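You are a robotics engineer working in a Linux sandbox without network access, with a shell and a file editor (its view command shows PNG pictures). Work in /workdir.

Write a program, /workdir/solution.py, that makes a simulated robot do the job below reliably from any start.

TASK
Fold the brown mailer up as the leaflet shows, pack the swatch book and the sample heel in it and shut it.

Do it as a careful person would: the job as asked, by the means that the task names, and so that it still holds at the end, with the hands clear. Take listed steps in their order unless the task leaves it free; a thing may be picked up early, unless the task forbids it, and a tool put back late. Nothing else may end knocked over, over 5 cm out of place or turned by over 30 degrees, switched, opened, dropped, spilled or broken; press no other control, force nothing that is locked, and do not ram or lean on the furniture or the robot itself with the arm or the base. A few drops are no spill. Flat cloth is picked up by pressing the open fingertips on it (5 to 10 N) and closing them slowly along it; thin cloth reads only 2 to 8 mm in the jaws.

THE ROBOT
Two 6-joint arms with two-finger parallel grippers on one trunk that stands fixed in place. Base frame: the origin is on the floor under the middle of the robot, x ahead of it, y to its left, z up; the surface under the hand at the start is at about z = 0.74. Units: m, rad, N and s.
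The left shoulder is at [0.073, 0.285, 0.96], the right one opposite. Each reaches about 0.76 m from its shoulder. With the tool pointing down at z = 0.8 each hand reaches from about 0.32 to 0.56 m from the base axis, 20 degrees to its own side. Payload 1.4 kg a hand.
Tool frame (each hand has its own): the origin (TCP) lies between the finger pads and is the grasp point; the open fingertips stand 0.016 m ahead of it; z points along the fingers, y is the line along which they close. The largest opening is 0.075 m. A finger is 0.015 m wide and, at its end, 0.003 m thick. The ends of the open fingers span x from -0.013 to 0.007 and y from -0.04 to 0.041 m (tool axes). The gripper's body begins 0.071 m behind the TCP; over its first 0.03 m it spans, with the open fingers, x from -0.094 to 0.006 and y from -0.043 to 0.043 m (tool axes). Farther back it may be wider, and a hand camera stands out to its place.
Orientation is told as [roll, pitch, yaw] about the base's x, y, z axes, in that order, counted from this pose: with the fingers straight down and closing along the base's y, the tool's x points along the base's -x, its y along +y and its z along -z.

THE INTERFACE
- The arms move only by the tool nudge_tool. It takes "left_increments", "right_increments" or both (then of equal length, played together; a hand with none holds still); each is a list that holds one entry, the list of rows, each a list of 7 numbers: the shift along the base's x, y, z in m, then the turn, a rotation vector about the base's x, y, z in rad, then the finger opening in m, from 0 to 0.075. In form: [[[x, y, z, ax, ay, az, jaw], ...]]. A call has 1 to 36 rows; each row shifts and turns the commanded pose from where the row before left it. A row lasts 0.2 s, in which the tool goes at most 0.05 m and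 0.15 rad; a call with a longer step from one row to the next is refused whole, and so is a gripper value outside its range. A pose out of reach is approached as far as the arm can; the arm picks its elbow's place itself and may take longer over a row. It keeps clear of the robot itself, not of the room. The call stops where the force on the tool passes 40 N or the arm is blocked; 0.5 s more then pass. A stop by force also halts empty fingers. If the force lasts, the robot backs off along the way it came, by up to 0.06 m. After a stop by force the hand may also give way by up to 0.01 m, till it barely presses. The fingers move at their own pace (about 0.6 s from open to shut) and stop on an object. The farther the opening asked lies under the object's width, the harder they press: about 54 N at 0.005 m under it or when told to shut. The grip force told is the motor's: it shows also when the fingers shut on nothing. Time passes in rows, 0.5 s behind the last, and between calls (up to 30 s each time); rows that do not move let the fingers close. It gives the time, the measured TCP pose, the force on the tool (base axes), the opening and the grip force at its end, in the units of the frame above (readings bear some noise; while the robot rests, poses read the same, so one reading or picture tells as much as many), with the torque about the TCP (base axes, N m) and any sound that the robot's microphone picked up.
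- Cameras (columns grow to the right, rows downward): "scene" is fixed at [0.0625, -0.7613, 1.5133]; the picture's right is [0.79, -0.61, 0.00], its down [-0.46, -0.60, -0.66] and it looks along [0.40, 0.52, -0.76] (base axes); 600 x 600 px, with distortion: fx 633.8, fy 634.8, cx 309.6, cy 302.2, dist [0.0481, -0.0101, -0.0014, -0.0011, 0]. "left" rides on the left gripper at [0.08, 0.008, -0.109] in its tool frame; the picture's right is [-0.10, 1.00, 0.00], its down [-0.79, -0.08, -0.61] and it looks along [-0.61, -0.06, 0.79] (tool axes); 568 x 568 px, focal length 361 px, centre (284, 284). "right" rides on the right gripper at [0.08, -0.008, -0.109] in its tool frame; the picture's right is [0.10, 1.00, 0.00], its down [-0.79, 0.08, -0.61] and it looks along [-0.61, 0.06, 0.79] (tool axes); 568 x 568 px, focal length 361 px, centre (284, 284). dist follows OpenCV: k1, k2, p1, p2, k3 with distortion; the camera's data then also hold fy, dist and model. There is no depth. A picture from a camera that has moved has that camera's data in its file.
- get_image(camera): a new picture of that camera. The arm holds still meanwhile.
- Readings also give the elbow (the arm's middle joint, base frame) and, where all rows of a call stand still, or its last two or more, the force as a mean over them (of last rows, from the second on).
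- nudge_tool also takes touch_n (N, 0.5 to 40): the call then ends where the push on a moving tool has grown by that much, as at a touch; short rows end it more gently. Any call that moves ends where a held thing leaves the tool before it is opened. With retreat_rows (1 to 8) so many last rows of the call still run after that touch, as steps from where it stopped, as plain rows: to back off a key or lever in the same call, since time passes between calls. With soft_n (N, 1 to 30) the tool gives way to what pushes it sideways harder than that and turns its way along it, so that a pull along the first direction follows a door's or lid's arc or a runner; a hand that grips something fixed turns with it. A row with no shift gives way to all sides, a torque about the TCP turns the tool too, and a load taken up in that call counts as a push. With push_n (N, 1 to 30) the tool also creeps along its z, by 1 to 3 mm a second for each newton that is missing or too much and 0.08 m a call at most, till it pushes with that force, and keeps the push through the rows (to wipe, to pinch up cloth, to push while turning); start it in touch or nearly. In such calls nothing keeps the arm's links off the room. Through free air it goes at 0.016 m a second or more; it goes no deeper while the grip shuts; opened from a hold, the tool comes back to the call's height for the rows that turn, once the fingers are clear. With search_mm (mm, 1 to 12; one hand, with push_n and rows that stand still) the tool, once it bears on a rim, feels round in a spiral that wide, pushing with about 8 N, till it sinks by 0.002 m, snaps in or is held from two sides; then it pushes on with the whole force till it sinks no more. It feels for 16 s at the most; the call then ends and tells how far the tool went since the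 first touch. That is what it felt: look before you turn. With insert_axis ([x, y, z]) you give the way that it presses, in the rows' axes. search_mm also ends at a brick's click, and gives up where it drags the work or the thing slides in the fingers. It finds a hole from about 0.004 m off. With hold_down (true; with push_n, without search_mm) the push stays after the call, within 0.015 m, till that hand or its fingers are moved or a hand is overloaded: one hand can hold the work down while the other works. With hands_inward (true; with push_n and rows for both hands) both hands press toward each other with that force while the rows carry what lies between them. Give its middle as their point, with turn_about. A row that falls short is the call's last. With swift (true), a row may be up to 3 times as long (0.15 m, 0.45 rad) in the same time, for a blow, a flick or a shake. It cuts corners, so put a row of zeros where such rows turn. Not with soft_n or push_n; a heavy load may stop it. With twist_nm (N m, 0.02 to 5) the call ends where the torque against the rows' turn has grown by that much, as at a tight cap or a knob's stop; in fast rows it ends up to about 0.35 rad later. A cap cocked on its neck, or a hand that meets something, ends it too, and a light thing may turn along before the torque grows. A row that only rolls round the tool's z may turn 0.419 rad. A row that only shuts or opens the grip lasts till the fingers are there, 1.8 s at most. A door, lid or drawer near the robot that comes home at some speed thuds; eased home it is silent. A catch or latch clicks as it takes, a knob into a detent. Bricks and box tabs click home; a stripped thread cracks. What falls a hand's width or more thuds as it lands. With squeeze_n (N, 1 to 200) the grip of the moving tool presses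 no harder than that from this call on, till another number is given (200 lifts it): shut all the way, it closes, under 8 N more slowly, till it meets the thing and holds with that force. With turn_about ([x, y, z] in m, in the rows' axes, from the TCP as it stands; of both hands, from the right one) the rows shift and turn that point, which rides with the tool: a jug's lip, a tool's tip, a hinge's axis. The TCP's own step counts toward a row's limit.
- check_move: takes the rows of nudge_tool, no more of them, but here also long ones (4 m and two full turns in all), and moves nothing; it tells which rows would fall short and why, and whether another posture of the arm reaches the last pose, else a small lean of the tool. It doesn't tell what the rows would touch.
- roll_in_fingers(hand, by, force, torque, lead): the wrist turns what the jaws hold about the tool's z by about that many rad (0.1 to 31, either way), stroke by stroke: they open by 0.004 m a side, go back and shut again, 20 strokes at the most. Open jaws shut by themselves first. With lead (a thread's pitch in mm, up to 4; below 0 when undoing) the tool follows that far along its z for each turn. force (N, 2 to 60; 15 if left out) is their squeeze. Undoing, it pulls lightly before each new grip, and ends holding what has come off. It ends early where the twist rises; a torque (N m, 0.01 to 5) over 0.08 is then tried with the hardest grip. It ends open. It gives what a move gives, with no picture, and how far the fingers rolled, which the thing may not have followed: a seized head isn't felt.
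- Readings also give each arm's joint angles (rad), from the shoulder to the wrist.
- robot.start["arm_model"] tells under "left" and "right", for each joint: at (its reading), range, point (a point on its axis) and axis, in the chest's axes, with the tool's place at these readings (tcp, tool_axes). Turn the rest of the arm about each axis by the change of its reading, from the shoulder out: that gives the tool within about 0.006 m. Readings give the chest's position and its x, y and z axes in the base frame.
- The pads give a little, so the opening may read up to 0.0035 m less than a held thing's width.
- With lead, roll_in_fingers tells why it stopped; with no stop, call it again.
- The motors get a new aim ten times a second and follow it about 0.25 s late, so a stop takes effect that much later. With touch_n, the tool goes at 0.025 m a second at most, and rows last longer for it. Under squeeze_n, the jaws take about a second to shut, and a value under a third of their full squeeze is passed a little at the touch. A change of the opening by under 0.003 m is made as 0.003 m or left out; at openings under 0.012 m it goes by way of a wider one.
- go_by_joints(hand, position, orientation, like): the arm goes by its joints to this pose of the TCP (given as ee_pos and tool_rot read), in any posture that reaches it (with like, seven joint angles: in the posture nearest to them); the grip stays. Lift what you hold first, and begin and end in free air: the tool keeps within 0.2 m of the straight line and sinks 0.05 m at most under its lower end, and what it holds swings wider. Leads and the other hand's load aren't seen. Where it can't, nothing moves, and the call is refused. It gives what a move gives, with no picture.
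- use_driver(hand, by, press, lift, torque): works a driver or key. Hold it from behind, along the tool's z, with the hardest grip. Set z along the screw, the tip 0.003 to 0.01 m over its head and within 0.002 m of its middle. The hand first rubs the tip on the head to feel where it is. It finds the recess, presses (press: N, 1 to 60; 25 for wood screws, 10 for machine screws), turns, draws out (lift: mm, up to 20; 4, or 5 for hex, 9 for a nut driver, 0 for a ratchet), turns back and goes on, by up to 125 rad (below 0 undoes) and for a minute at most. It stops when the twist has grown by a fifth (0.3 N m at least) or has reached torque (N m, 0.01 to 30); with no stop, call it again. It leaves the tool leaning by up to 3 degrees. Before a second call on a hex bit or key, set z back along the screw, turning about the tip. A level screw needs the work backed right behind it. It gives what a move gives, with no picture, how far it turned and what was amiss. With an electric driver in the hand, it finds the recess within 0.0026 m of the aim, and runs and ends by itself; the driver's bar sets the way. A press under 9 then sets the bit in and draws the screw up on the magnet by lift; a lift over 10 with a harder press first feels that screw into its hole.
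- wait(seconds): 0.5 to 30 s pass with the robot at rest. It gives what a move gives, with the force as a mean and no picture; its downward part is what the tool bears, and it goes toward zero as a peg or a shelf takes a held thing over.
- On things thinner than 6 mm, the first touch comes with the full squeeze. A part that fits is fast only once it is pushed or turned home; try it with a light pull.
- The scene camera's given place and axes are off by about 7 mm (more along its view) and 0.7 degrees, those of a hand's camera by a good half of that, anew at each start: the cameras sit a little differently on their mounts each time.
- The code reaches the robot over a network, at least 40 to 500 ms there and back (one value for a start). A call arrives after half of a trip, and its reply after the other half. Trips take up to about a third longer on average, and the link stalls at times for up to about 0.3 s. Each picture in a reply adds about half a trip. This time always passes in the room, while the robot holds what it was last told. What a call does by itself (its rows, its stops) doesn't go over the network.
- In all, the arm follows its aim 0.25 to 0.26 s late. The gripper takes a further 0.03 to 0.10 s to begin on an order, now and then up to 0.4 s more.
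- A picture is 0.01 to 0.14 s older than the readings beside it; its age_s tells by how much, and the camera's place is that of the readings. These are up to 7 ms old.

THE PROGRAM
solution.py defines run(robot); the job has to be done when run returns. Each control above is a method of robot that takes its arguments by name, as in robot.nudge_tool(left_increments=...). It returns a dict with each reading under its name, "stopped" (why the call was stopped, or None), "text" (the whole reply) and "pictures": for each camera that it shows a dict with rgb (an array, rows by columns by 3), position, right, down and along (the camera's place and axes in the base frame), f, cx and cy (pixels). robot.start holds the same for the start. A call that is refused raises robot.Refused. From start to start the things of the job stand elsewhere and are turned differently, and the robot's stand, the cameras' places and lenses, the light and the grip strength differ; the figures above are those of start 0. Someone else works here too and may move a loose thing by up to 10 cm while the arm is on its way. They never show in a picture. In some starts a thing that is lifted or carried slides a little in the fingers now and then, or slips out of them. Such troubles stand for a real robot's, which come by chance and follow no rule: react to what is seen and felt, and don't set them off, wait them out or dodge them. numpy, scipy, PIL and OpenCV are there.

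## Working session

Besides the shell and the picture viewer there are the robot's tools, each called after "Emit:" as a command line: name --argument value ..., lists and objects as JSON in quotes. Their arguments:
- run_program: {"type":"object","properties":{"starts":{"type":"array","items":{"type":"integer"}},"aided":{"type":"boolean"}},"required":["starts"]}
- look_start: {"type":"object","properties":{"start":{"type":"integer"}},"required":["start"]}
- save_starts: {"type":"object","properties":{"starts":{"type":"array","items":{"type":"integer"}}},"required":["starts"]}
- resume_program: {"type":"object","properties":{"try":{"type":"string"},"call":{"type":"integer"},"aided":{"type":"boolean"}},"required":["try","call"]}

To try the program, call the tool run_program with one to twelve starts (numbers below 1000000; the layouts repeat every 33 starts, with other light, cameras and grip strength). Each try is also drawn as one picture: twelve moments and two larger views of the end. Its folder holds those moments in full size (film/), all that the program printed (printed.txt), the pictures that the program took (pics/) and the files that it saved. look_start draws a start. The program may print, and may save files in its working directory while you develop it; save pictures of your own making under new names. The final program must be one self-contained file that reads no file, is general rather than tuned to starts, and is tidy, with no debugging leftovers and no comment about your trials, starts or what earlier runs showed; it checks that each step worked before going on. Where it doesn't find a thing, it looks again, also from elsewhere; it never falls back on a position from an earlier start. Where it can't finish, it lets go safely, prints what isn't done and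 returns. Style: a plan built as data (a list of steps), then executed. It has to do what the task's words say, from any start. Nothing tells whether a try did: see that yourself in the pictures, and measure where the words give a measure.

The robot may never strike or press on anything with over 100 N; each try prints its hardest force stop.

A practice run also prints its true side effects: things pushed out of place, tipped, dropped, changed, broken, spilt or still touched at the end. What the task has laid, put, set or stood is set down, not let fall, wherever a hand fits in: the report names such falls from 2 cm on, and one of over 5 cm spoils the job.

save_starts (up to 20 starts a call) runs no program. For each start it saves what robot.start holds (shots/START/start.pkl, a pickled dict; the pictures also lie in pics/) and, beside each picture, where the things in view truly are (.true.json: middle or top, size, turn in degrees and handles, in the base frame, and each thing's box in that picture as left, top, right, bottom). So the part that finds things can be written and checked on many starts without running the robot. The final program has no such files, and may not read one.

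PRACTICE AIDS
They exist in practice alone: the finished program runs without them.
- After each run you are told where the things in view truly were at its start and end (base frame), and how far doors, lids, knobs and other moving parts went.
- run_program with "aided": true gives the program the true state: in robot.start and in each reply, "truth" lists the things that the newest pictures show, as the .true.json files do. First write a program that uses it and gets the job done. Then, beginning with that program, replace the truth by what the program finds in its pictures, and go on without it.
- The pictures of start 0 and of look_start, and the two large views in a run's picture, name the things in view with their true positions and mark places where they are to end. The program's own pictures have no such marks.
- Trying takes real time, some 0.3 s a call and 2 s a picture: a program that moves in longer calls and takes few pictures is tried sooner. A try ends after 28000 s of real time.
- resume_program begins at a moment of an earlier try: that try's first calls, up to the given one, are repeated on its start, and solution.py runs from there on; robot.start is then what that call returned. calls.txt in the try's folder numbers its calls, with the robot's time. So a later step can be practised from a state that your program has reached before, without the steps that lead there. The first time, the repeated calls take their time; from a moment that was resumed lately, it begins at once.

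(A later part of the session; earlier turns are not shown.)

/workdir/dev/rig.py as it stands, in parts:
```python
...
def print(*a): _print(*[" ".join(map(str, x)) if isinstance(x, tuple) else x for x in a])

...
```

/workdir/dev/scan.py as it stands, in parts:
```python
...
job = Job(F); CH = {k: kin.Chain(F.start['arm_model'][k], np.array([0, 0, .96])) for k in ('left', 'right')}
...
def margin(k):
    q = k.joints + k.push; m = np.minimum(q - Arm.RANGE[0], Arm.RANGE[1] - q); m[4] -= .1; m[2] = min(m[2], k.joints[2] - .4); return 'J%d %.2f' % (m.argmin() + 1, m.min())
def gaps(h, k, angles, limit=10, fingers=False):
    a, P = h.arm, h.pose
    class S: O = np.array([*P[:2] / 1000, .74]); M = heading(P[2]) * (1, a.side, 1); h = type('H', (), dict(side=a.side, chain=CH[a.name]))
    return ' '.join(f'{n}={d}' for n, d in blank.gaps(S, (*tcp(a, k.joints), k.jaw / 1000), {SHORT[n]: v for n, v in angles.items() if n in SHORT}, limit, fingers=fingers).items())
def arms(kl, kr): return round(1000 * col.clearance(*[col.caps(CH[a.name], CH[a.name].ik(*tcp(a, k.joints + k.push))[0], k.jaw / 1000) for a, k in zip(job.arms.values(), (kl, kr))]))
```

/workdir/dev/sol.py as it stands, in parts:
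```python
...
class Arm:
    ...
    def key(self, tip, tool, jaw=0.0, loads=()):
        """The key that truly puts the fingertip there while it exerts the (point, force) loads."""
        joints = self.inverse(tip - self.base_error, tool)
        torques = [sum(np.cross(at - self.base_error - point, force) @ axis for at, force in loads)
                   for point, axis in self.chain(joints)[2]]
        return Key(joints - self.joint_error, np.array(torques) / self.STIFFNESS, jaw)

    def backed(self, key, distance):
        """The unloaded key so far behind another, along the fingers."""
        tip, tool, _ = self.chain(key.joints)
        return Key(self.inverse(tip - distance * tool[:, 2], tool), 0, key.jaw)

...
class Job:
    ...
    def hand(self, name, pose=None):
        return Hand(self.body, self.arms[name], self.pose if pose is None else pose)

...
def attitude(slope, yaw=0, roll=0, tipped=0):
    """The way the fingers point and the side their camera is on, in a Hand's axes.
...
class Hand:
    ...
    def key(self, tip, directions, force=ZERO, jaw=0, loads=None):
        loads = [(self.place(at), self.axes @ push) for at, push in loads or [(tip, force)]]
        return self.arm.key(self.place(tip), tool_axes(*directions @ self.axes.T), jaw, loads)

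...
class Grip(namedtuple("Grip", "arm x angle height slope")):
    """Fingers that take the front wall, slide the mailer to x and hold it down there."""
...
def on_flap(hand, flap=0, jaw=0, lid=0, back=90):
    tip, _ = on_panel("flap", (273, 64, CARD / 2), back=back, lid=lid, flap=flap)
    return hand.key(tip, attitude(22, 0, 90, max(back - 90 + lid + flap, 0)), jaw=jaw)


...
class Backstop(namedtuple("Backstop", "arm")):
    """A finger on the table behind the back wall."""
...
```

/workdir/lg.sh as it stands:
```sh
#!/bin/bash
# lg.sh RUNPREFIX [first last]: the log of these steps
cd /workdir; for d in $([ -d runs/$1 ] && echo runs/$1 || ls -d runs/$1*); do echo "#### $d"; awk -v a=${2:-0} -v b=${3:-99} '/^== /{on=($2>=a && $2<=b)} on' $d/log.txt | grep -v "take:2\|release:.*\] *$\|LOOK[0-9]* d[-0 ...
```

```bash
cd /workdir; for d in runs/09[89]_start* runs/100_start{7,30,10,11}; do ./lg.sh $(basename $d) 26 27 | grep -v "take:\|release:" | awk '/####/{print} /tuck_lid:13/{a=b;b=c;c=$0} /tuck_lid:14/{print a;print b;print c;print} /tuck_lid:15|MISS|END|TROUBLE/{print}' | sed 's/book=[^ ]*//; s/heel=[^ ]*//' | cut -c1-110 | head -12; done; grep -n "flap\|wing" src/p2.py | head
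```

```text
#### runs/098_start14
#### runs/098_start18
#### runs/098_start2
 #639 tuck_lid:13 r[-25,45,120 e3,0,4 g42.9] lid=46
 #641 tuck_lid:13 r[-34,45,100 e1,0,-3 g42.2] lid=60 rw=88 flap=118 @418,-4,0
 #642 tuck_lid:13 r[-36,45,92 e4,0,1 g40.0] lid=66 
 #643 tuck_lid:14 r[-58,48,77 e-4,3,-8 g50.9] lw=89 lid=81 flap=97 @416,-6,0 
 #644 tuck_lid:15 r[-44,127,179 e-2,3,-7 g57.0] 
END #660 back=91 flap=89 front=89 lbe=90 lfe=90 li=88 lo=90 lt=91 lw=89 lid=91 rbe=90 rfe=90 ri=89 ro=90 rt=90
#### runs/098_start21
#### runs/098_start23
#### runs/098_start4
 #534 tuck_lid:13 r[-23,44,120 e5,-1,5 g43.7] lid=45
 #535 tuck_lid:13 r[-27,46,109 e8,1,7 g41.2] lid=53 flap=126 rw=88
 #536 tuck_lid:13 r[-32,45,97 e8,0,6 g41.2] lid=62 flap=123 @424,-2,1  
 #537 tuck_lid:14 r[-54,43,83 e0,-2,-1 g51.8] lw=89 lid=76 flap=100 @418,-6,0  
 #538 tuck_lid:15 r[-47,121,181 e-2,-2,-6 g57.4] 
END #554 back=91 flap=89 front=89 lbe=90 lfe=90 li=90 lo=90 lt=90 lw=89 lid=91 rbe=90 rfe=90 ri=88 ro=90 rt=92
#### runs/099_start14
#### runs/099_start20
 #541 tuck_lid:13 r[-23,45,116 e5,0,0 g43.7] rw=88 lid=46
 #543 tuck_lid:13 r[-28,46,108 e6,1,6 g41.0] lid=52 @432,-5,0
 #544 tuck_lid:13 r[-37,47,91 e3,2,1 g41.0] lid=65 flap=122
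 #545 tuck_lid:14 r[-58,48,78 e-3,3,-6 g51.9] lid=79 flap=98 @427,-11,0  
 #546 tuck_lid:15 r[-49,126,178 e-3,3,-8 g57.3] lw=89
END #562 back=91 flap=89 front=89 lbe=90 lfe=90 li=89 lo=90 lt=91 lw=89 lid=91 rbe=90 rfe=90 ri=88 ro=90 rt=91
#### runs/099_start21
 #560 tuck_lid:13 r[-23,45,121 e5,0,6 g42.3] lid=43
 #562 tuck_lid:13 r[-33,46,100 e1,1,-2 g42.3] lid=58 flap=121 rw=88
 #564 tuck_lid:13 r[-36,46,90 e4,1,0 g40.3] lid=66 flap=118 @420,3,2  
 #565 tuck_lid:14 r[-56,48,78 e-1,3,-7 g51.1] lw=89 lid=79 flap=98 @416,-3,1  
 #566 tuck_lid:15 r[-46,128,174 e-2,2,-9 g57.0] 
END #582 back=91 flap=89 front=89 lbe=90 lfe=90 li=88 lo=90 lt=92 lw=89 lid=91 rbe=90 rfe=90 ri=88 ro=90 rt=92
#### runs/099_start22
 #514 tuck_lid:13 r[-24,44,120 e4,-1,4 g44.0] lid=45 rw=88 flap=122
 #516 tuck_lid:13 r[-29,48,104 e6,3,1 g41.4] lid=57 flap=119 @426,-2,2  
 #518 tuck_lid:13 r[-35,49,89 e4,4,-2 g39.5] lw=88 lid=69 flap=111 @429,-3,3 
 #519 tuck_lid:14 r[-58,48,77 e-4,3,-8 g51.0] lid=81 flap=97 @423,-7,2  
 #520 tuck_lid:15 r[-51,122,180 e-4,0,-5 g57.1] 
END #536 back=91 flap=89 front=89 lbe=90 lfe=90 li=88 lo=90 lt=91 lw=89 lid=91 rbe=90 rfe=90 ri=88 ro=90 rt=92
#### runs/099_start23
 #619 tuck_lid:13 r[-23,44,122 e4,-1,6 g43.7] rw=88 lid=44 flap=122
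 #620 tuck_lid:13 r[-28,44,111 e6,-1,8 g42.1] lid=51 flap=124 @429,6,1
 #621 tuck_lid:13 r[-34,43,95 e6,-2,5 g40.8] lid=62 flap=122 
 #622 tuck_lid:14 r[-51,43,89 e4,-2,5 g51.0] lw=89 lid=70 flap=102 @427,2,0  
 #623 tuck_lid:15 r[-49,123,183 e1,0,1 g57.0] @424,0,0 
END #639 back=91 flap=89 front=89 lbe=90 lfe=90 li=88 lo=90 lt=91 lw=89 lid=91 rbe=90 rfe=90 ri=90 ro=90 rt=89
#### runs/099_start30
#### runs/099_start7
#### runs/099_start9
 #547 tuck_lid:13 r[-24,46,119 e4,1,3 g43.0] rw=88 lid=45
 #549 tuck_lid:13 r[-32,44,103 e3,-1,1 g42.6] lid=56
 #551 tuck_lid:13 r[-35,46,90 e5,1,0 g40.2] lid=67 flap=120 @442,2,1  
 #552 tuck_lid:14 r[-56,48,78 e-1,3,-7 g51.0] lid=80 lw=89 flap=98 @438,-2,1  
 #553 tuck_lid:15 r[-47,126,175 e-1,2,-8 g57.1] 
END #569 back=91 flap=89 front=89 lbe=90 lfe=90 li=88 lo=90 lt=91 lw=89 lid=91 rbe=90 rfe=90 ri=88 ro=90 rt=91
#### runs/100_start7
 #537 tuck_lid:13 r[-23,45,121 e4,0,5 g43.8] rw=88 lid=42
 #538 tuck_lid:13 r[-29,45,107 e6,0,5 g41.6] lid=52 flap=131
 #540 tuck_lid:13 r[-35,43,92 e5,-2,2 g41.3] lid=64 flap=126 @424,6,1 
 #541 tuck_lid:14 r[-58,46,79 e-3,1,-5 g51.9] lid=79 flap=99 @416,0,0  
 #542 tuck_lid:15 r[-52,123,179 e-5,3,-9 g57.5] lw=89
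END #558 back=91 flap=89 front=89 lbe=90 lfe=90 li=88 lo=90 lt=91 lw=89 lid=91 rbe=90 rfe=90 ri=87 ro=90 rt=92
#### runs/100_start30
 #548 tuck_lid:13 r[-22,45,123 e5,0,8 g43.6] lid=43 flap=126
 #549 tuck_lid:13 r[-28,45,109 e7,0,7 g40.9] rw=88 lid=53 flap=129
 #550 tuck_lid:13 r[-35,46,94 e5,1,3 g40.9] lid=65 flap=125 @434,-7,0
 #551 tuck_lid:14 r[-57,45,83 e-2,0,-1 g51.5] lid=77 flap=100 lw=89 @426,-12,-2  
 #552 tuck_lid:15 r[-46,122,182 e-3,-2,-3 g57.4] 
END #568 back=91 flap=89 front=89 lbe=90 lfe=90 li=88 lo=90 lt=91 lw=89 lid=91 rbe=90 rfe=90 ri=89 ro=90 rt=90
#### runs/100_start10
 #539 tuck_lid:13 r[-26,45,118 e2,0,3 g43.7] lid=46
 #540 tuck_lid:13 r[-30,45,108 e5,0,5 g40.9] lid=53 flap=126
 #542 tuck_lid:13 r[-34,45,90 e6,0,-1 g40.9] lid=67 flap=119 rw=88 @433,-1,1  
 #543 tuck_lid:14 r[-59,49,75 e-4,4,-9 g51.5] lw=89 lid=82 flap=96 @428,-5,0  
 #544 tuck_lid:15 r[-49,124,179 e-2,2,-8 g57.5] 
END #560 back=91 flap=89 front=89 lbe=90 lfe=90 li=88 lo=90 lt=92 lw=89 lid=91 rbe=90 rfe=90 ri=88 ro=90 rt=92
#### runs/100_start11
 #551 tuck_lid:13 r[-24,45,120 e4,0,4 g43.3] lid=44
 #552 tuck_lid:13 r[-31,46,106 e4,1,3 g42.6] lid=54
 #553 tuck_lid:13 r[-36,45,94 e4,0,4 g39.3] lid=63 flap=128
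 #554 tuck_lid:14 r[-56,44,84 e-1,-1,-1 g51.4] lid=75 flap=101 @410,-3,-1  
 #555 tuck_lid:15 r[-47,123,181 e-4,0,-5 g57.5] lw=89
END #571 back=91 flap=89 front=89 lbe=90 lfe=90 li=89 lo=90 lt=91 lw=89 lid=91 rbe=90 rfe=90 ri=88 ro=90 rt=92
25:        "flap": panel("lid", (251.5, 0), -Y, both_sides([(251.5, 87.5), (290.2, 87.5), (301.4, 81.2), (307.6, 70)])),
28:    wing = [(127.5, 92.6), (244.4, 92.6), (225.5, 145.9), (181.7, 145.9), (161.6, 134.4), (144.7, 121.5), (135.1, 110)]
37:                ("wing", "lid", wing)):
```

```bash
cd /workdir; cat src/p3.py
```

```text
# ------------------------------------------------------------------------------------- looking

FOOTPRINT = np.concatenate(list(SAMPLES.values()))[::10, 0]
ARM_SPREADS = np.r_[np.radians([1, 1, 1.5, 3, 3, 3]), [10] * 3, [4] * 3, np.radians([0.5] * 3)]


def locate_camera(view, pose):
    """Corrects a view by the flat blank; gives the weights that its shift and turn deserve."""
    spreads = np.r_[[1e-3] * (3 + len(PANELS)), [30] * 3, [6] * 3]
    fit = fit_outline([view], pose, {}, spreads, (50, 50, 40, 40, 30, 30, 20, 14, 10, 8, 6, 5, 4, 4))
    noise = np.diag(np.square([0.5] * 3 + [0.1] * 3))
    return np.linalg.inv(np.linalg.cholesky(np.linalg.inv(fit.information[-6:, -6:]) + noise))


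def calibrate(shots, pose):
    """Fits each arm's errors to its views of the flat blank; gives the blank's pose and the misfits."""
    located = [(arm, view, locate_camera(view, pose)) for arm, views in shots.items() for view in views]

    def misses(values):
        for arm, errors in zip(shots, values[3:].reshape(len(shots), -1)):
            arm.set_errors(errors * ARM_SPREADS)
        found = []
        for arm, view, weights in located:
            eye, axes = arm.true_camera(*view.as_read)
            seen = placed(view.eye - placed(ZERO, pose), pose * (1, 1, 0) + values[:3])
            turn = rotation_vector(axes @ (heading(values[2]) @ view.axes).T)
            found.append(weights @ np.r_[eye - seen, np.degrees(turn)])
        return np.array(found)

    values, trust = np.zeros(3 + len(ARM_SPREADS) * len(shots)), 1
    for _ in range(4):
        values = least_squares(lambda guess: np.r_[(trust * misses(guess)).ravel(), guess[3:]], values, max_nfev=4).x
        misfits = np.linalg.norm(misses(values), axis=1, keepdims=True)
        trust = 1 / np.hypot(1, misfits / 5)
    return pose + values[:3], misfits


class Job:
    """The body and what it has seen of the mailer, the things to pack and the table."""

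    def __init__(self, robot):
        self.body = Body(robot)
        self.arms = self.body.arms
        self.scene_camera = camera_pose(robot.start["pictures"]["scene"])
        self.pose = None
        self.angles = dict.fromkeys(PANELS, 0.0)
        self.clicked = set()
        self.places = {}
        self.free = np.zeros(CELLS.shape[:2], bool)
        self.hold = self.holder = None

    def hand(self, name, pose=None):
        return Hand(self.body, self.arms[name], self.pose if pose is None else pose)

    def view(self, camera):
        view = View(self.body.robot.get_image(camera=camera)["pictures"][camera])
        view.eye, view.axes = self.arms[camera].true_camera(*view.as_read) if camera in self.arms else self.scene_camera
        return view

    def view_from(self, arm, spin, eye, target):
        """A hand's view from a place on its own side, with its camera spun out from the robot's side."""
        key = arm.view_key(np.multiply(eye, (1, arm.side, 1)), target, (-cos(spin), arm.side * sin(spin), 0))
        self.body.swing({arm: [key]}, hold=1)
        return self.view(arm.name)

    def views(self):
        return [self.view(name) for name, arm in self.arms.items() if arm.watching] + [self.view("scene")]

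    def note_free(self, views):
        for view in views:
            self.free |= view.sees("table", CELLS) > 0

    def note_covered(self, outline):
        """Counts the table under one of the job's own things as free."""
        mask = np.zeros(self.free.shape, np.uint8)
        cv2.fillPoly(mask, [np.rint((outline - CELLS[0, 0])[:, 1::-1] / CELL).astype(np.int32)], 1)
        self.free |= cv2.dilate(mask, np.ones((3, 3), np.uint8)) > 0

    def blocked(self, points):
        """How many of these points are not over free table."""
        return np.sum(~pixels(self.free, (points - CELLS[0, 0])[:, 1::-1] / CELL))

    def look(self, expected=(), shares=(1,), more_views=None):
        """Sees anew where the mailer is and how it is folded; gives how far it has moved.

        Creases that were worked on may have gone any of these shares of the way to their expected angles.
        """
        views, expected = self.views() + (more_views or []), dict(expected)
        guesses = [{name: angle + share * (expected.get(name, angle) - angle) for name, angle in self.angles.items()}
                   for share in shares]

        def best_fit(pose, *rivals):
            fits = [fit_mailer(views, pose, angles, expected) for angles in guesses]
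            return max([*rivals, *fits], key=lambda fit: fit.agreement)

        fit = best_fit(self.pose)
        for bare, reach, turn in ((0.02, 120, 40), (0.1, 320, 180)):
            if fit.bare > bare:
                fit = best_fit(search_pose(views, guesses[0], self.pose, reach, turn), fit)
        if fit.bare > 0.2:
            raise Trouble("the mailer doesn't look as it should")
        moved = apart(fit.pose, self.pose)
        self.pose, self.angles = np.r_[fit.pose[:2], wrapped(fit.pose[2])], fit.angles
        return moved


def apart(pose, other):
    """About how far the walls move between two poses of the mailer."""
    return np.linalg.norm(np.subtract(pose, other) * (1, 1, 2))
```

```bash
cd /workdir; cat src/p5.py
```

```text
# ---------------------------------------------------------------------------------- making room

# Each view is (spin of the camera, its place on the arm's own side).
BLANK_VIEWS = ((130, (380, 60, 330)), (120, (470, 310, 240)), (100, (280, 330, 310)), (90, (400, 150, 240)),
               (-20, (280, 260, 230)), (-50, (270, -50, 240)), (-60, (360, -40, 240)), (-70, (290, 40, 240)))
TABLE_VIEWS = (((0, (320, 200, 330)), (600, 150)), ((0, (240, 420, 310)), (440, 460)))


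def stand_aside(job, *names):
    hands = [job.hand(name, ZERO) for name in names]
    job.body.swing({hand.arm: [hand.key((270, 450, 250), attitude(90))] for hand in hands}, hold=1)


def table_views(job, arm):
    return [job.view_from(arm, *view, (x, arm.side * y, 0)) for view, (x, y) in TABLE_VIEWS]


def mailer_view(job, arm):
    return job.view_from(arm, 90, (min(job.pose[0], 465) - 70, 160, 350), placed(ZERO, job.pose))


def survey(job):
    """Finds the flat blank, calibrates the arms and cameras on it and maps the table."""
    stand_aside(job, *job.arms)
    before = job.view("scene")
    watch(job, *job.arms)
    pose = search_pose([before] + job.views(), {}, np.array([400.0, -60, 0]), 240, 180)
    stand_aside(job, "right")
    shots, others = {}, {}
    for name, arm in job.arms.items():
        shots[arm] = [job.view_from(arm, *view, placed((60, 0, 0), pose)) for view in BLANK_VIEWS]
        others[arm] = table_views(job, arm)
        stand_aside(job, name)
    scene = job.view("scene")
    watch(job, *job.arms)
    if apart(*[search_pose([view], {}, pose, 120, 40) for view in (before, scene)]) > 20:
        raise Trouble("the blank has been moved meanwhile")
    job.pose, misfits = calibrate(shots, search_pose(sum(shots.values(), [])[::3], {}, pose, 120, 40))
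    if np.sum(misfits > 12) > 4:
        raise Trouble("the views of the blank don't agree")
    locate_camera(scene, job.pose)
    job.scene_camera, views = (scene.eye, scene.axes), [scene]
    for arm in shots:
        for view in shots[arm] + others[arm]:
            view.eye, view.axes = arm.true_camera(*view.as_read)
            views.append(view)
    job.note_free(views)
    for outline in by_panel(panel_corners(job.pose, {})):
        job.note_covered(outline[:len(outline) // 2])
    for thing in (BOOK, HEEL):
        find(job, thing, views)


def surveyed(job):
    return len(job.places) == 2


def find(job, thing, views):
    """Notes where a thing lies; where these views don't show it, the hands look over the table."""
    def view_sets():
        yield views
        for arm in sorted(job.arms.values(), key=lambda arm: -arm.side * last[1]):
            watch(job, *job.arms)
            more = table_views(job, arm) + [mailer_view(job, arm)]
            watch(job, arm.name)
            yield from ([view] for view in more)

    last = job.places.get(thing, ZERO)
    size, share = (5, 0.85) if thing in job.places else (17, 0.45)
    room = cv2.blur(job.free.astype(float), (size, size)) > share
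    for some in view_sets():
        place = sighting(thing, some, room, last)
        if place is not None:
            job.places[thing] = place
            job.note_covered(placed(thing.outline(5), place))
            return
    raise Trouble(f"the {thing.name} is nowhere to be seen")


WIDEST_GRASP = 66


def grasp(hand, height, jaw=0, lean=30, u=0):
    return hand.key((u, 0, 7 + height), attitude(90 - lean, 90, 90), jaw=jaw)


def best_grasp(job, thing, leans):
    """The hand, turned as the thing is, and the first of these leans with which it can be taken."""
    place = job.places[thing]
    turns = (0, 180) if thing.length > WIDEST_GRASP else (0, 90, 180, 270)
    hands = {turn: job.hand("left" if place[1] > 0 else "right", place + (0, 0, turn)) for turn in turns}
    turns = sorted(turns, key=lambda turn: abs(grasp(hands[turn], 0).joints[5]) + turn % 180 / 150)
    for lean, hand in product(leans, map(hands.get, turns)):
        if all(job.body.allows(hand.arm, grasp(hand, height, 75, lean, -10)) for height in (0, 80)):
            return hand, lean
    return None


def straddle(job, name, pose, lean):
    """Lowers open fingers round a thing, and tries a little aside when one comes down on its top."""
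    for aside in (0, 6, -6, 11, -11):
        hand = job.hand(name, (*placed(aside * Y, pose)[:2], pose[2]))
        hand.follow(grasp(hand, 30, 75, lean), grasp(hand, 0, 75, lean))
        if hand.tip()[2] < Thing.HEIGHT - 4:
            return hand
        hand.move(grasp(hand, 30, 75, lean), hold=0)
    raise Trouble("the fingers don't get down to the table")


def pick_up(job, thing, leans):
    """Takes a thing by its sides and lifts it a little; gives the hand and its lean."""
    for _ in range(5):
        place, choice = job.places[thing], best_grasp(job, thing, leans)
        if not choice:
            raise Trouble(f"the {thing.name} is out of reach")
        hand, lean = choice
        hand.swing(grasp(hand, 80, 75, lean))
        hand.move(grasp(hand, 45, 75, lean), step=20)
        find(job, thing, [job.view(hand.arm.name)])
        shift = job.places[thing] - place
        if np.hypot(*shift[:2]) < 15 and abs(wrapped(shift[2], 180)) < 20 and not hand.arm.watching:
            hand = straddle(job, hand.arm.name, hand.pose + (*shift[:2], wrapped(shift[2], 180)), lean)
            hand.move(grasp(hand, 0, 0, lean), hold=4, squeeze_n=25)
            hand.move(grasp(hand, 15, 0, lean))
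            check_held(hand, thing)
            return hand, lean
        watch(job, *job.arms)
    raise Trouble(f"the {thing.name} doesn't stay where it is")


def check_held(hand, thing):
    if not thing.width - 8 < hand.arm.gap < min(thing.length + 6, WIDEST_GRASP + 4):
        raise Trouble(f"the {thing.name} isn't in the fingers")


def open_a_little(hand, key):
    opened = key._replace(jaw=hand.arm.gap + 10)
    hand.move(opened, hold=3, squeeze_n=200)
    return opened


def beyond_work(place):
    """How far a place lies outside the room that the blank and the hands need."""
    return np.hypot(0.8 * max(place[0] - 400, 0), place[1]) - 345


def out_of_the_way(job, thing):
    return beyond_work(job.places[thing]) > 0


def free_spot(job, thing, arm, lean):
    """A place on the table, out of the way, where an arm can lay a thing and take it again."""
    def blocked(spot, *margins):
        return sum(job.blocked(placed(thing.outline(margin), spot)) for margin in margins)

    spots = grid(np.arange(370, 680, 20), arm.side * np.arange(280, 540, 20), [arm.side * 20]).reshape(-1, 3)
    spots = [spot for spot in spots if beyond_work(spot) > 12 and not blocked(spot, -20, -14)
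             and all(arm.leeway(grasp(job.hand(arm.name, spot), 40, 0, way)) > 0.25 for way in (lean, 30))]
    if not spots:
        raise Trouble(f"there is no room for the {thing.name}")
    return min(spots, key=lambda spot: np.hypot(spot[0] - 430, abs(spot[1]) - 430) + 100 * blocked(spot, 0, 20, 40))


def set_aside(job, thing):
    hand, lean = pick_up(job, thing, (15, 0, 30, 45, -15))
    hand = job.hand(hand.arm.name, free_spot(job, thing, hand.arm, lean))
    hand.move(grasp(hand, 15, 0, lean), step=25)
    check_held(hand, thing)
    hand.move(grasp(hand, 0, 0, lean), step=8, hold=2)
    hand.leave(open_a_little(hand, grasp(hand, 0, 0, lean)), distance=90)
    job.places[thing] = hand.pose
    find(job, thing, [job.view(hand.arm.name)])
    watch(job, hand.arm.name)


def roomy_pose(job, wanted):
    """The pose nearest to the wanted one at which the table has room for what lies flat of the mailer."""
    flat = 1.05 * FOOTPRINT[FOOTPRINT[:, 0] < (400 if job.angles["back"] < 20 else 230)]

    def cost(pose):
        points = placed(flat, pose)
        return 10 * job.blocked(points[points[:, 0] > pose[0] - 105]) + np.hypot(*(pose - wanted)[:2] * (1, 2))

    return min(wanted + grid(np.arange(-70, 31, 10), np.arange(-45, 46, 15), [0]).reshape(-1, 3), key=cost)


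def lies_at(job, wanted):
    return apart(job.pose, roomy_pose(job, wanted)) < 15


def dragging(job, arm, start, way, part, height, force):
    """The key of a fingertip that drags the card, at a part of the way."""
    hand, ahead = job.hand(arm.name, start + part * way), job.hand(arm.name, start + (part + 0.01) * way)
    askew = abs(wrapped(job.pose[2] - start[2], 180)) > 25
    tip = np.array([-15 if job.angles["back"] > 20 else 0, 115 if askew else 135, CARD + height])
    outward = (hand.place(tip) - arm.base) * (1, 1, 0)
    lean = np.interp(np.linalg.norm(outward), (260, 420, 620), (0.15, 0.35, 0.85))
    camera_side = np.interp(outward[0], (200, 360), (1.2, 0)) * arm.side * Y - unit(outward)
    directions = np.array([lean * unit(outward) - 0.1 * arm.side * Y - Z, camera_side]) @ hand.axes
    friction = 0.55 * (part > 0) * unit(ahead.place(tip) - hand.place(tip)) @ hand.axes
    return hand.key(tip, directions, force * (friction - Z))


def slide(job, wanted):
    """Slides and turns the mailer under two fingertips, a stretch at a time."""
    def keys(*stations):
        return {arm: [dragging(job, arm, start, way, *station) for station in stations] for arm in job.arms.values()}

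    for _ in range(6):
        if lies_at(job, wanted):
            return
        turn = np.clip(wrapped(wanted[2] - job.pose[2]), -40, 40)
        start, way = np.r_[job.pose[:2], -turn / 2], roomy_pose(job, (*wanted[:2], job.pose[2] + turn)) - job.pose
        job.body.swing(keys((0, 90, 0), (0, 25, 0)))
        job.body.move(keys((0, 0, 0), (0, 0, 12)), step=7)
        job.body.move(keys(*[(part, 0, 12) for part in np.linspace(0.01, 1.1, 5)]))
        job.body.move(keys((1.1, 0, 0), (1.1, 90, 0)), step=20, hold=0)
        watch(job, *job.arms)
        job.pose = job.pose + way
        job.look()
```

```bash
cd /workdir; cat dev/devrun.py; cat dev/scan.py; cat dev/ed.py
```

```text
"""runs dev/sol.py with truth logging, state pickling and resume"""
import sys, pickle, inspect, time, traceback, glob
import numpy as np, cv2, sol
from sol import *
np.set_printoptions(precision=1, suppress=True, linewidth=200)
OPT = dict(big=22, force=False, resume=None, first=0, last=99, patch=None)
def short(n): return ''.join(w[0] for w in n.split('_')) if '_' in n else n
class Proxy:
    def __init__(s, robot):
        s.r, s.Refused, s.n, s.T, s.fresh = robot, robot.Refused, 0, {}, set(); s.start = s.take(dict(robot.start)); s.pics = []; s.clock = 0
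    def take(s, r):
        L = r.pop('truth', None) or []; s.clock = r.get('clock', getattr(s, 'clock', 0))
        N = {t['name'].replace('brown mailer ', '').replace('lid wing', 'wing').replace('tuck ', '').replace('wall top', 'top').replace(' wall', '').replace(' ', '_'): t for t in L}
        s.T.update(N); s.fresh = set(N); return r
    def __getattr__(s, name):
        def call(**k):
            s.n += 1; r = s.take(dict(getattr(s.r, name)(**k)))
            if name == 'get_image': s.pics.append(k['camera'])
            if 'left_force' in r: s.last = r
            if r.get('stopped') or 'short by' in r['text']: log('  STOP', r.get('stopped'), *[str(v)[-160:] for kk, v in r.items() if kk != 'text' and 'short by' in str(v)], show=True)
            if r.get('heard'): log('  HEARD', r['heard'])
            return r
        return call
    def angles(s): return {k: t['now'] for k, t in s.T.items() if 'now' in t}
    def pose(s):
        m = s.T.get('brown_mailer'); return np.array([m['centre'][0] * 1000, m['centre'][1] * 1000, (m['yaw'] + 270) % 360 - 180]) if m else np.zeros(3)
LOG = None
def log(*a, show=False):
    t = ' '.join(map(str, a)); LOG.write(t + '\n'); LOG.flush()
    if show: print(t[:170])
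I = lambda v: ','.join('%d' % round(x) for x in v)
def run(robot):
    global LOG
    LOG = open('log.txt', 'w'); P = Proxy(robot); states = {}; seen = {}; looks = []
    if OPT['patch']: __import__(OPT['patch'])
    if OPT['resume']:
        states = pickle.load(open(glob.glob('/workdir/runs/%s*/state.pkl' % OPT['resume'])[0], 'rb')); name = OPT.get('state') or sum(sol.PLAN, [])[OPT['first']].name
        P.n, P.T, data = states[name]; job = pickle.loads(data); job.body.robot = P; job.places = dict(zip((BOOK, HEEL), job.places.values())); states = {k: v for k, v in states.items() if v[0] <= P.n}
    else: job = Job(P)
    def changes():
        out = []
        for k, v in P.angles().items():
            if abs(v - seen.get(k, 0)) > 1.5: out.append('%s=%.0f' % (short(k), v)); seen[k] = v
        if apart(P.pose(), seen.get('pose', ZERO)) > 2.5: seen['pose'] = P.pose(); out.append('@' + I(P.pose()))
        for k in ('swatch_book', 'sample_heel'):
            c = np.r_[np.multiply(P.T[k]['centre'], 1000), P.T[k]['yaw'], P.T[k].get('tilt', 0)] if k in P.T else np.zeros(5)
            if np.abs(c - seen.get(k, 0)).max() > 2.5: seen[k] = c; out.append(k[-4:] + '=' + I(c))
        t = P.T.get('brown_mailer', {}).get('tilt', 0)
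        return ' '.join(out) + (' TILT%d' % t if t > 1 else '')
    def where(): f = [f for f in inspect.stack(0)[2:] if f.function not in ('move', 'swing', 'enter', 'leave', 'follow')][0]; return '%s:%d' % (f.function, f.lineno - f.frame.f_code.co_firstlineno)
    _move, _wait, _look, _carry, _views, _let = Body.move, Body.wait, Job.look, sol.attempt, Job.views, sol.let_go
    def move(s, paths, **o):
        try: _move(s, paths, **o)
        finally:
            t = ''
            for a, keys in paths.items():
                if job.pose is not None and o.get('step', 0) < 40:
                    h = job.hand(a.name); want = (a.true_pose(a.chain(keys[-1].joints)[:2])[0] - h.origin) @ h.axes
                    rot = np.degrees(rotation_vector(a.reading[1] @ a.chain(keys[-1].joints)[1].T)) @ h.axes * a.side
                    t += ' %s[%s e%s g%.1f%s%s]' % (a.name[0], I(h.tip()), I(h.tip() - want), a.gap, (' r' + I(rot)) * bool(np.abs(rot).max() > 3), (' F' + I(np.array(P.last[a.name + '_force']) @ h.axes) + ' S%d' % P.last[a.name + '_finger_force']) * bool(OPT.get('force')))
            for a in s.arms.values():
                F = np.array(P.last[a.name + '_force'])
                if np.linalg.norm(F) > OPT['big'] and job.pose is not None and np.linalg.norm(F - seen.get(a.name, 0)) > 3: t += ' F%s%s=%d' % (a.name[0], I(F @ job.hand(a.name).axes), np.linalg.norm(F)); seen[a.name] = F
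            c = changes()
            if c or t: log(' #%d %s%s %s' % (P.n, where(), t, c))
    def wait(s, t): _wait(s, t); log(' #%d wait %s %s' % (P.n, t, changes()))
    def views(s): V = _views(s); looks.append(dict(n=P.n, pose=s.pose, angles=dict(s.angles), cams=[(c, v.eye, v.axes) for c, v in zip(P.pics[-len(V):], V)], pic=len(P.pics), truth=(P.pose(), P.angles()))); return V
    def look(s, expected=(), *more):
        try: return _look(s, expected, *more)
        finally:
            A = P.angles(); looks[-1].update(expected=dict(expected), fit=(s.pose, dict(s.angles)))
            log(' #%d LOOK%d %s' % (P.n, len(looks) - 1, 'd' + I(s.pose - P.pose())), ' '.join('%s=%.0f(%.0f)' % (short(k), v, A.get(k, 0)) for k, v in s.angles.items() if k in expected or abs(v - A.get(k, 0)) > 5), changes())
    def let_go(job): log('  TROUBLE', sys.exc_info()[1], show=True); _let(job)
    STEPS = sum(sol.PLAN, []); begun = []
    def carry(step, job):
        i = [s.name for s in STEPS].index(step.name)
        if i < OPT['first'] and not begun: return None
        if step.name not in begun: job.body.robot = None; states[step.name] = (P.n, dict(P.T), pickle.dumps(job)); job.body.robot = P
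        elif step.done(job): return None
        begun.append(step.name); pickle.dump(states, open('state.pkl', 'wb')); pickle.dump(looks, open('looks.pkl', 'wb'))
        if i > OPT['last']: raise SystemExit
        log('== %d %s (#%d, %.0f s)' % (i, step.name, P.n, P.clock)); problem = _carry(step, job)
        if problem: log('  MISS', i, step.name, show=True)
        return problem
    Body.move, Body.wait, Job.look, Job.views, sol.let_go, sol.attempt = move, wait, look, views, let_go, carry
    try:
        for stage in sol.PLAN:
            failure = sol.carry_out(stage, job)
            if failure: log('FAILED', failure[0].name, failure[1], show=True); _let(job); break
        else: log('DONE', show=True)
    except SystemExit: pass
    except Exception: log(traceback.format_exc()); print(traceback.format_exc()[-500:])
    pickle.dump(looks, open('looks.pkl', 'wb')); log('END #%d' % P.n, ' '.join('%s=%.0f' % (short(k), v) for k, v in sorted(P.angles().items()) if abs(v) > 2), show=True)
"""helpers for attitude scans: margin(hand,key), gaps(hand,key,angles)"""
import pickle, numpy as np, sol, blank, kin, col
from sol import *
np.set_printoptions(precision=2, suppress=True, linewidth=180)
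class F: start = pickle.load(open('/workdir/shots/4/start.pkl', 'rb'))
job = Job(F); CH = {k: kin.Chain(F.start['arm_model'][k], np.array([0, 0, .96])) for k in ('left', 'right')}
SHORT = {v.replace(' wall', '').replace('lid wing', 'wing').replace('tuck ', '').replace(' ', '_'): k for k, v in blank.NAMES.items()}
def tcp(arm, q): tip, tool, _ = arm.chain(q); return (tip - 16 * tool[:, 2]) / 1000 + (0, 0, .74), tool
def margin(k):
    q = k.joints + k.push; m = np.minimum(q - Arm.RANGE[0], Arm.RANGE[1] - q); m[4] -= .1; m[2] = min(m[2], k.joints[2] - .4); return 'J%d %.2f' % (m.argmin() + 1, m.min())
def gaps(h, k, angles, limit=10, fingers=False):
    a, P = h.arm, h.pose
    class S: O = np.array([*P[:2] / 1000, .74]); M = heading(P[2]) * (1, a.side, 1); h = type('H', (), dict(side=a.side, chain=CH[a.name]))
    return ' '.join(f'{n}={d}' for n, d in blank.gaps(S, (*tcp(a, k.joints), k.jaw / 1000), {SHORT[n]: v for n, v in angles.items() if n in SHORT}, limit, fingers=fingers).items())
def arms(kl, kr): return round(1000 * col.clearance(*[col.caps(CH[a.name], CH[a.name].ik(*tcp(a, k.joints + k.push))[0], k.jaw / 1000) for a, k in zip(job.arms.values(), (kl, kr))]))
import glob
def sub(old, new, count=1):
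    hits = [f for f in sorted(glob.glob('/workdir/src/p*.py')) if old in open(f).read()]
    total = sum(open(f).read().count(old) for f in hits)
    assert total and (count is None or total == count), (total, old[:80])
    for f in hits: s = open(f).read(); open(f, 'w').write(s.replace(old, new))
def fn(name, text):
    """replaces a top-level function or class"""
    import ast
    for f in sorted(glob.glob('/workdir/src/p*.py')):
        s = open(f).read(); L = s.split('\n'); body = ast.parse(s).body
        for part in name.split('.'):
            node = next((n for n in body if getattr(n, 'name', None) == part or isinstance(n, ast.Assign) and getattr(n.targets[0], 'id', None) == part), None)
            body = getattr(node, 'body', [])
        if node: L[node.lineno - 1:node.end_lineno + (0 if text else 2 - ('.' in name))] = text.strip('\n').split('\n') if text else []; open(f, 'w').write('\n'.join(L)); return
    raise KeyError(name)
```

```bash
cd /workdir; cp -r src src_100; cd dev; cat > s30.py <<'E'
from scan import *
for x in (465, 445, 485):
  for y in (0,):
    job.pose = np.array([x, y, 0.]); h = job.hand('right'); g = Grip("left", x, 90, 42, 48); kl = g.key(job.hand('left'))
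    for lid, flap in ((0, 0), (-10,102), (20, 70), (40, 73), (50, 73), (55, 80)):
        A = dict(front=90, back=90, lid=lid, flap=flap, left_wing=86, right_wing=86, **{f'{s}_{p}': 90 for s in ('left', 'right') for p in ('outer', 'top', 'inner', 'front_ear', 'back_ear')})
        k = on_flap(h, flap, 60, lid)
        print(x, y, lid, flap, margin(k), margin(h.arm.backed(k, 70)), k.joints, 'arms', arms(kl, k), '|', gaps(h, k, A, fingers=True), '| holder', gaps(job.hand('left'), g.key(job.hand('left'), 0, jaw=55), A, fingers=True))
for y in (-45, 0, 45):
  for x in (400, 415, 440):
    job.pose = np.array([x, y, 0.]); h = job.hand('left'); ks = [h.key(t, attitude(33)) for t in Backstop.WAY]
    print(x, y, margin(h.arm.backed(ks[0], 60)), [margin(k) for k in ks], ks[0].joints)
E
python3 s30.py
```

```text
465 0 0 0 J5 0.28 J4 0.23 [ 0.18  0.73  1.19  0.81 -1.15 -1.13] arms 140 |  | holder f:topL=10 f:innerL=10
465 0 -10 102 J4 0.09 J4 -0.03 [ 0.23  0.75  2.24 -1.44 -0.96 -1.58] arms 79 | f:lid=7 f:wingR=-1 | holder f:topL=10 f:innerL=10
465 0 20 70 J4 -0.08 J4 -0.20 [ 0.27  0.66  2.52 -1.61 -0.91 -1.57] arms 66 | f:wingR=-1 | holder f:topL=10 f:innerL=10 f:wingL=-1 f:flap=10 body:flap=-1 body:wingL=1 motor:flap=1
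465 0 40 73 J4 -0.70 J4 -1.00 [ 0.3   1.1   2.46 -2.23 -0.9  -1.76] arms 51 | f:wingR=-1 | holder f:topL=10 f:innerL=10 f:wingL=-1 f:lid=-1 f:flap=-1 body:lid=5 body:flap=-1 body:wingL=-1
465 0 50 73 J4 -0.89 J4 -1.19 [ 0.31  1.29  2.35 -2.42 -0.91 -1.84] arms 69 | f:front=-1 f:topR=-1 f:innerR=1 f:wingR=-1 f:fearR=0 f:outerR=-1 | holder f:wingL=-1 f:lid=-1 f:flap=-1 f:topL=10 f:innerL=10 body:lid=-1 body:flap=-1 body:wingL=-1
465 0 55 80 J4 -0.99 J4 -1.30 [ 0.29  1.44  2.19 -2.52 -0.94 -1.93] arms 69 | f:front=-1 f:fearR=-1 f:outerR=-1 f:topR=-1 f:innerR=-1 f:wingR=-1 body:table=-2 motor:table=-12 | holder f:wingL=-1 f:lid=-1 f:flap=1 f:topL=10 f:innerL=10 body:lid=-1 body:flap=-1 body:wingL=-1
445 0 0 0 J5 0.28 J5 0.25 [ 0.18  0.64  1.35  0.73 -1.15 -1.11] arms 139 |  | holder f:topL=10 f:innerL=10
445 0 -10 102 J4 0.03 J4 -0.09 [ 0.24  0.72  2.33 -1.5  -0.95 -1.59] arms 78 | f:lid=7 f:wingR=-1 | holder f:topL=10 f:innerL=10
445 0 20 70 J4 -0.14 J4 -0.28 [ 0.29  0.64  2.6  -1.67 -0.89 -1.57] arms 66 | f:wingR=-1 | holder f:topL=10 f:innerL=10 f:wingL=-1 f:flap=10 body:flap=-1 body:wingL=1 motor:flap=1
445 0 40 73 J4 -0.78 J4 -1.10 [ 0.32  1.12  2.53 -2.31 -0.88 -1.77] arms 56 | f:wingR=-1 | holder f:topL=10 f:innerL=10 f:wingL=-1 f:lid=-1 f:flap=-1 body:lid=5 body:flap=-1 body:wingL=-1
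445 0 50 73 J4 -0.96 J4 -1.28 [ 0.33  1.32  2.42 -2.49 -0.89 -1.85] arms 71 | f:front=-1 f:topR=-1 f:innerR=1 f:wingR=-1 f:fearR=0 f:outerR=-1 | holder f:wingL=-1 f:lid=-1 f:flap=-1 f:topL=10 f:innerL=10 body:lid=-1 body:flap=-1 body:wingL=-1
445 0 55 80 J4 -1.06 J4 -1.38 [ 0.32  1.46  2.25 -2.59 -0.93 -1.95] arms 76 | f:front=-1 f:fearR=-1 f:outerR=-1 f:topR=-1 f:innerR=-1 f:wingR=-1 body:table=-2 motor:table=-12 | holder f:wingL=-1 f:lid=-1 f:flap=1 f:topL=10 f:innerL=10 body:lid=-1 body:flap=-1 body:wingL=-1
485 0 0 0 J5 0.28 J4 0.11 [ 0.17  0.83  1.01  0.9  -1.15 -1.14] arms 141 |  | holder f:topL=10 f:innerL=10
485 0 -10 102 J4 0.15 J4 0.03 [ 0.22  0.78  2.15 -1.38 -0.97 -1.58] arms 80 | f:lid=7 f:wingR=-1 | holder f:topL=10 f:innerL=10
485 0 20 70 J4 -0.01 J4 -0.13 [ 0.26  0.68  2.43 -1.54 -0.93 -1.57] arms 69 | f:wingR=-1 | holder f:topL=10 f:innerL=10 f:wingL=-1 f:flap=10 body:flap=-1 body:wingL=1 motor:flap=1
485 0 40 73 J4 -0.62 J4 -0.91 [ 0.28  1.09  2.39 -2.15 -0.92 -1.75] arms 53 | f:wingR=-1 | holder f:topL=10 f:innerL=10 f:wingL=-1 f:lid=-1 f:flap=-1 body:lid=5 body:flap=-1 body:wingL=-1
485 0 50 73 J4 -0.81 J4 -1.11 [ 0.29  1.28  2.29 -2.34 -0.93 -1.83] arms 62 | f:front=-1 f:topR=-1 f:innerR=1 f:wingR=-1 f:fearR=0 f:outerR=-1 | holder f:wingL=-1 f:lid=-1 f:flap=-1 f:topL=10 f:innerL=10 body:lid=-1 body:flap=-1 body:wingL=-1
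485 0 55 80 J4 -0.92 J4 -1.22 [ 0.28  1.42  2.12 -2.45 -0.96 -1.91] arms 66 | f:front=-1 f:fearR=-1 f:outerR=-1 f:topR=-1 f:innerR=-1 f:wingR=-1 body:table=-2 motor:table=-12 | holder f:wingL=-1 f:lid=-1 f:flap=1 f:topL=10 f:innerL=10 body:lid=-1 body:flap=-1 body:wingL=-1
400 -45 J4 0.38 ['J5 0.44', 'J5 0.45', 'J5 0.52', 'J5 0.52', 'J5 0.52'] [-0.    0.92  1.37  0.84  0.99 -0.01]
415 -45 J4 0.32 ['J5 0.44', 'J5 0.45', 'J5 0.51', 'J5 0.52', 'J5 0.52'] [-0.    0.98  1.26  0.9   0.99 -0.01]
440 -45 J4 0.21 ['J5 0.44', 'J5 0.45', 'J5 0.51', 'J5 0.51', 'J5 0.51'] [-0.    1.09  1.04  1.01  0.99 -0.01]
400 0 J4 0.18 ['J5 0.44', 'J5 0.44', 'J5 0.48', 'J5 0.48', 'J5 0.48'] [0.09 0.97 1.28 1.04 0.99 0.17]
415 0 J4 0.12 ['J4 0.44', 'J5 0.44', 'J5 0.48', 'J5 0.48', 'J5 0.48'] [0.09 1.03 1.16 1.09 0.99 0.17]
440 0 J4 -0.04 ['J4 0.32', 'J5 0.44', 'J5 0.48', 'J5 0.48', 'J5 0.48'] [0.09 1.16 0.91 1.21 0.99 0.16]
400 45 J4 -0.04 ['J4 0.29', 'J5 0.44', 'J5 0.46', 'J5 0.46', 'J5 0.46'] [0.19 1.05 1.14 1.24 0.97 0.34]
415 45 J4 -0.12 ['J4 0.23', 'J5 0.44', 'J5 0.45', 'J5 0.45', 'J5 0.45'] [0.19 1.11 1.   1.3  0.97 0.33]
440 45 J4 -0.28 ['J4 0.09', 'J3 0.36', 'J5 0.45', 'J5 0.45', 'J5 0.45'] [0.18 1.27 0.7  1.44 0.97 0.32]
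```

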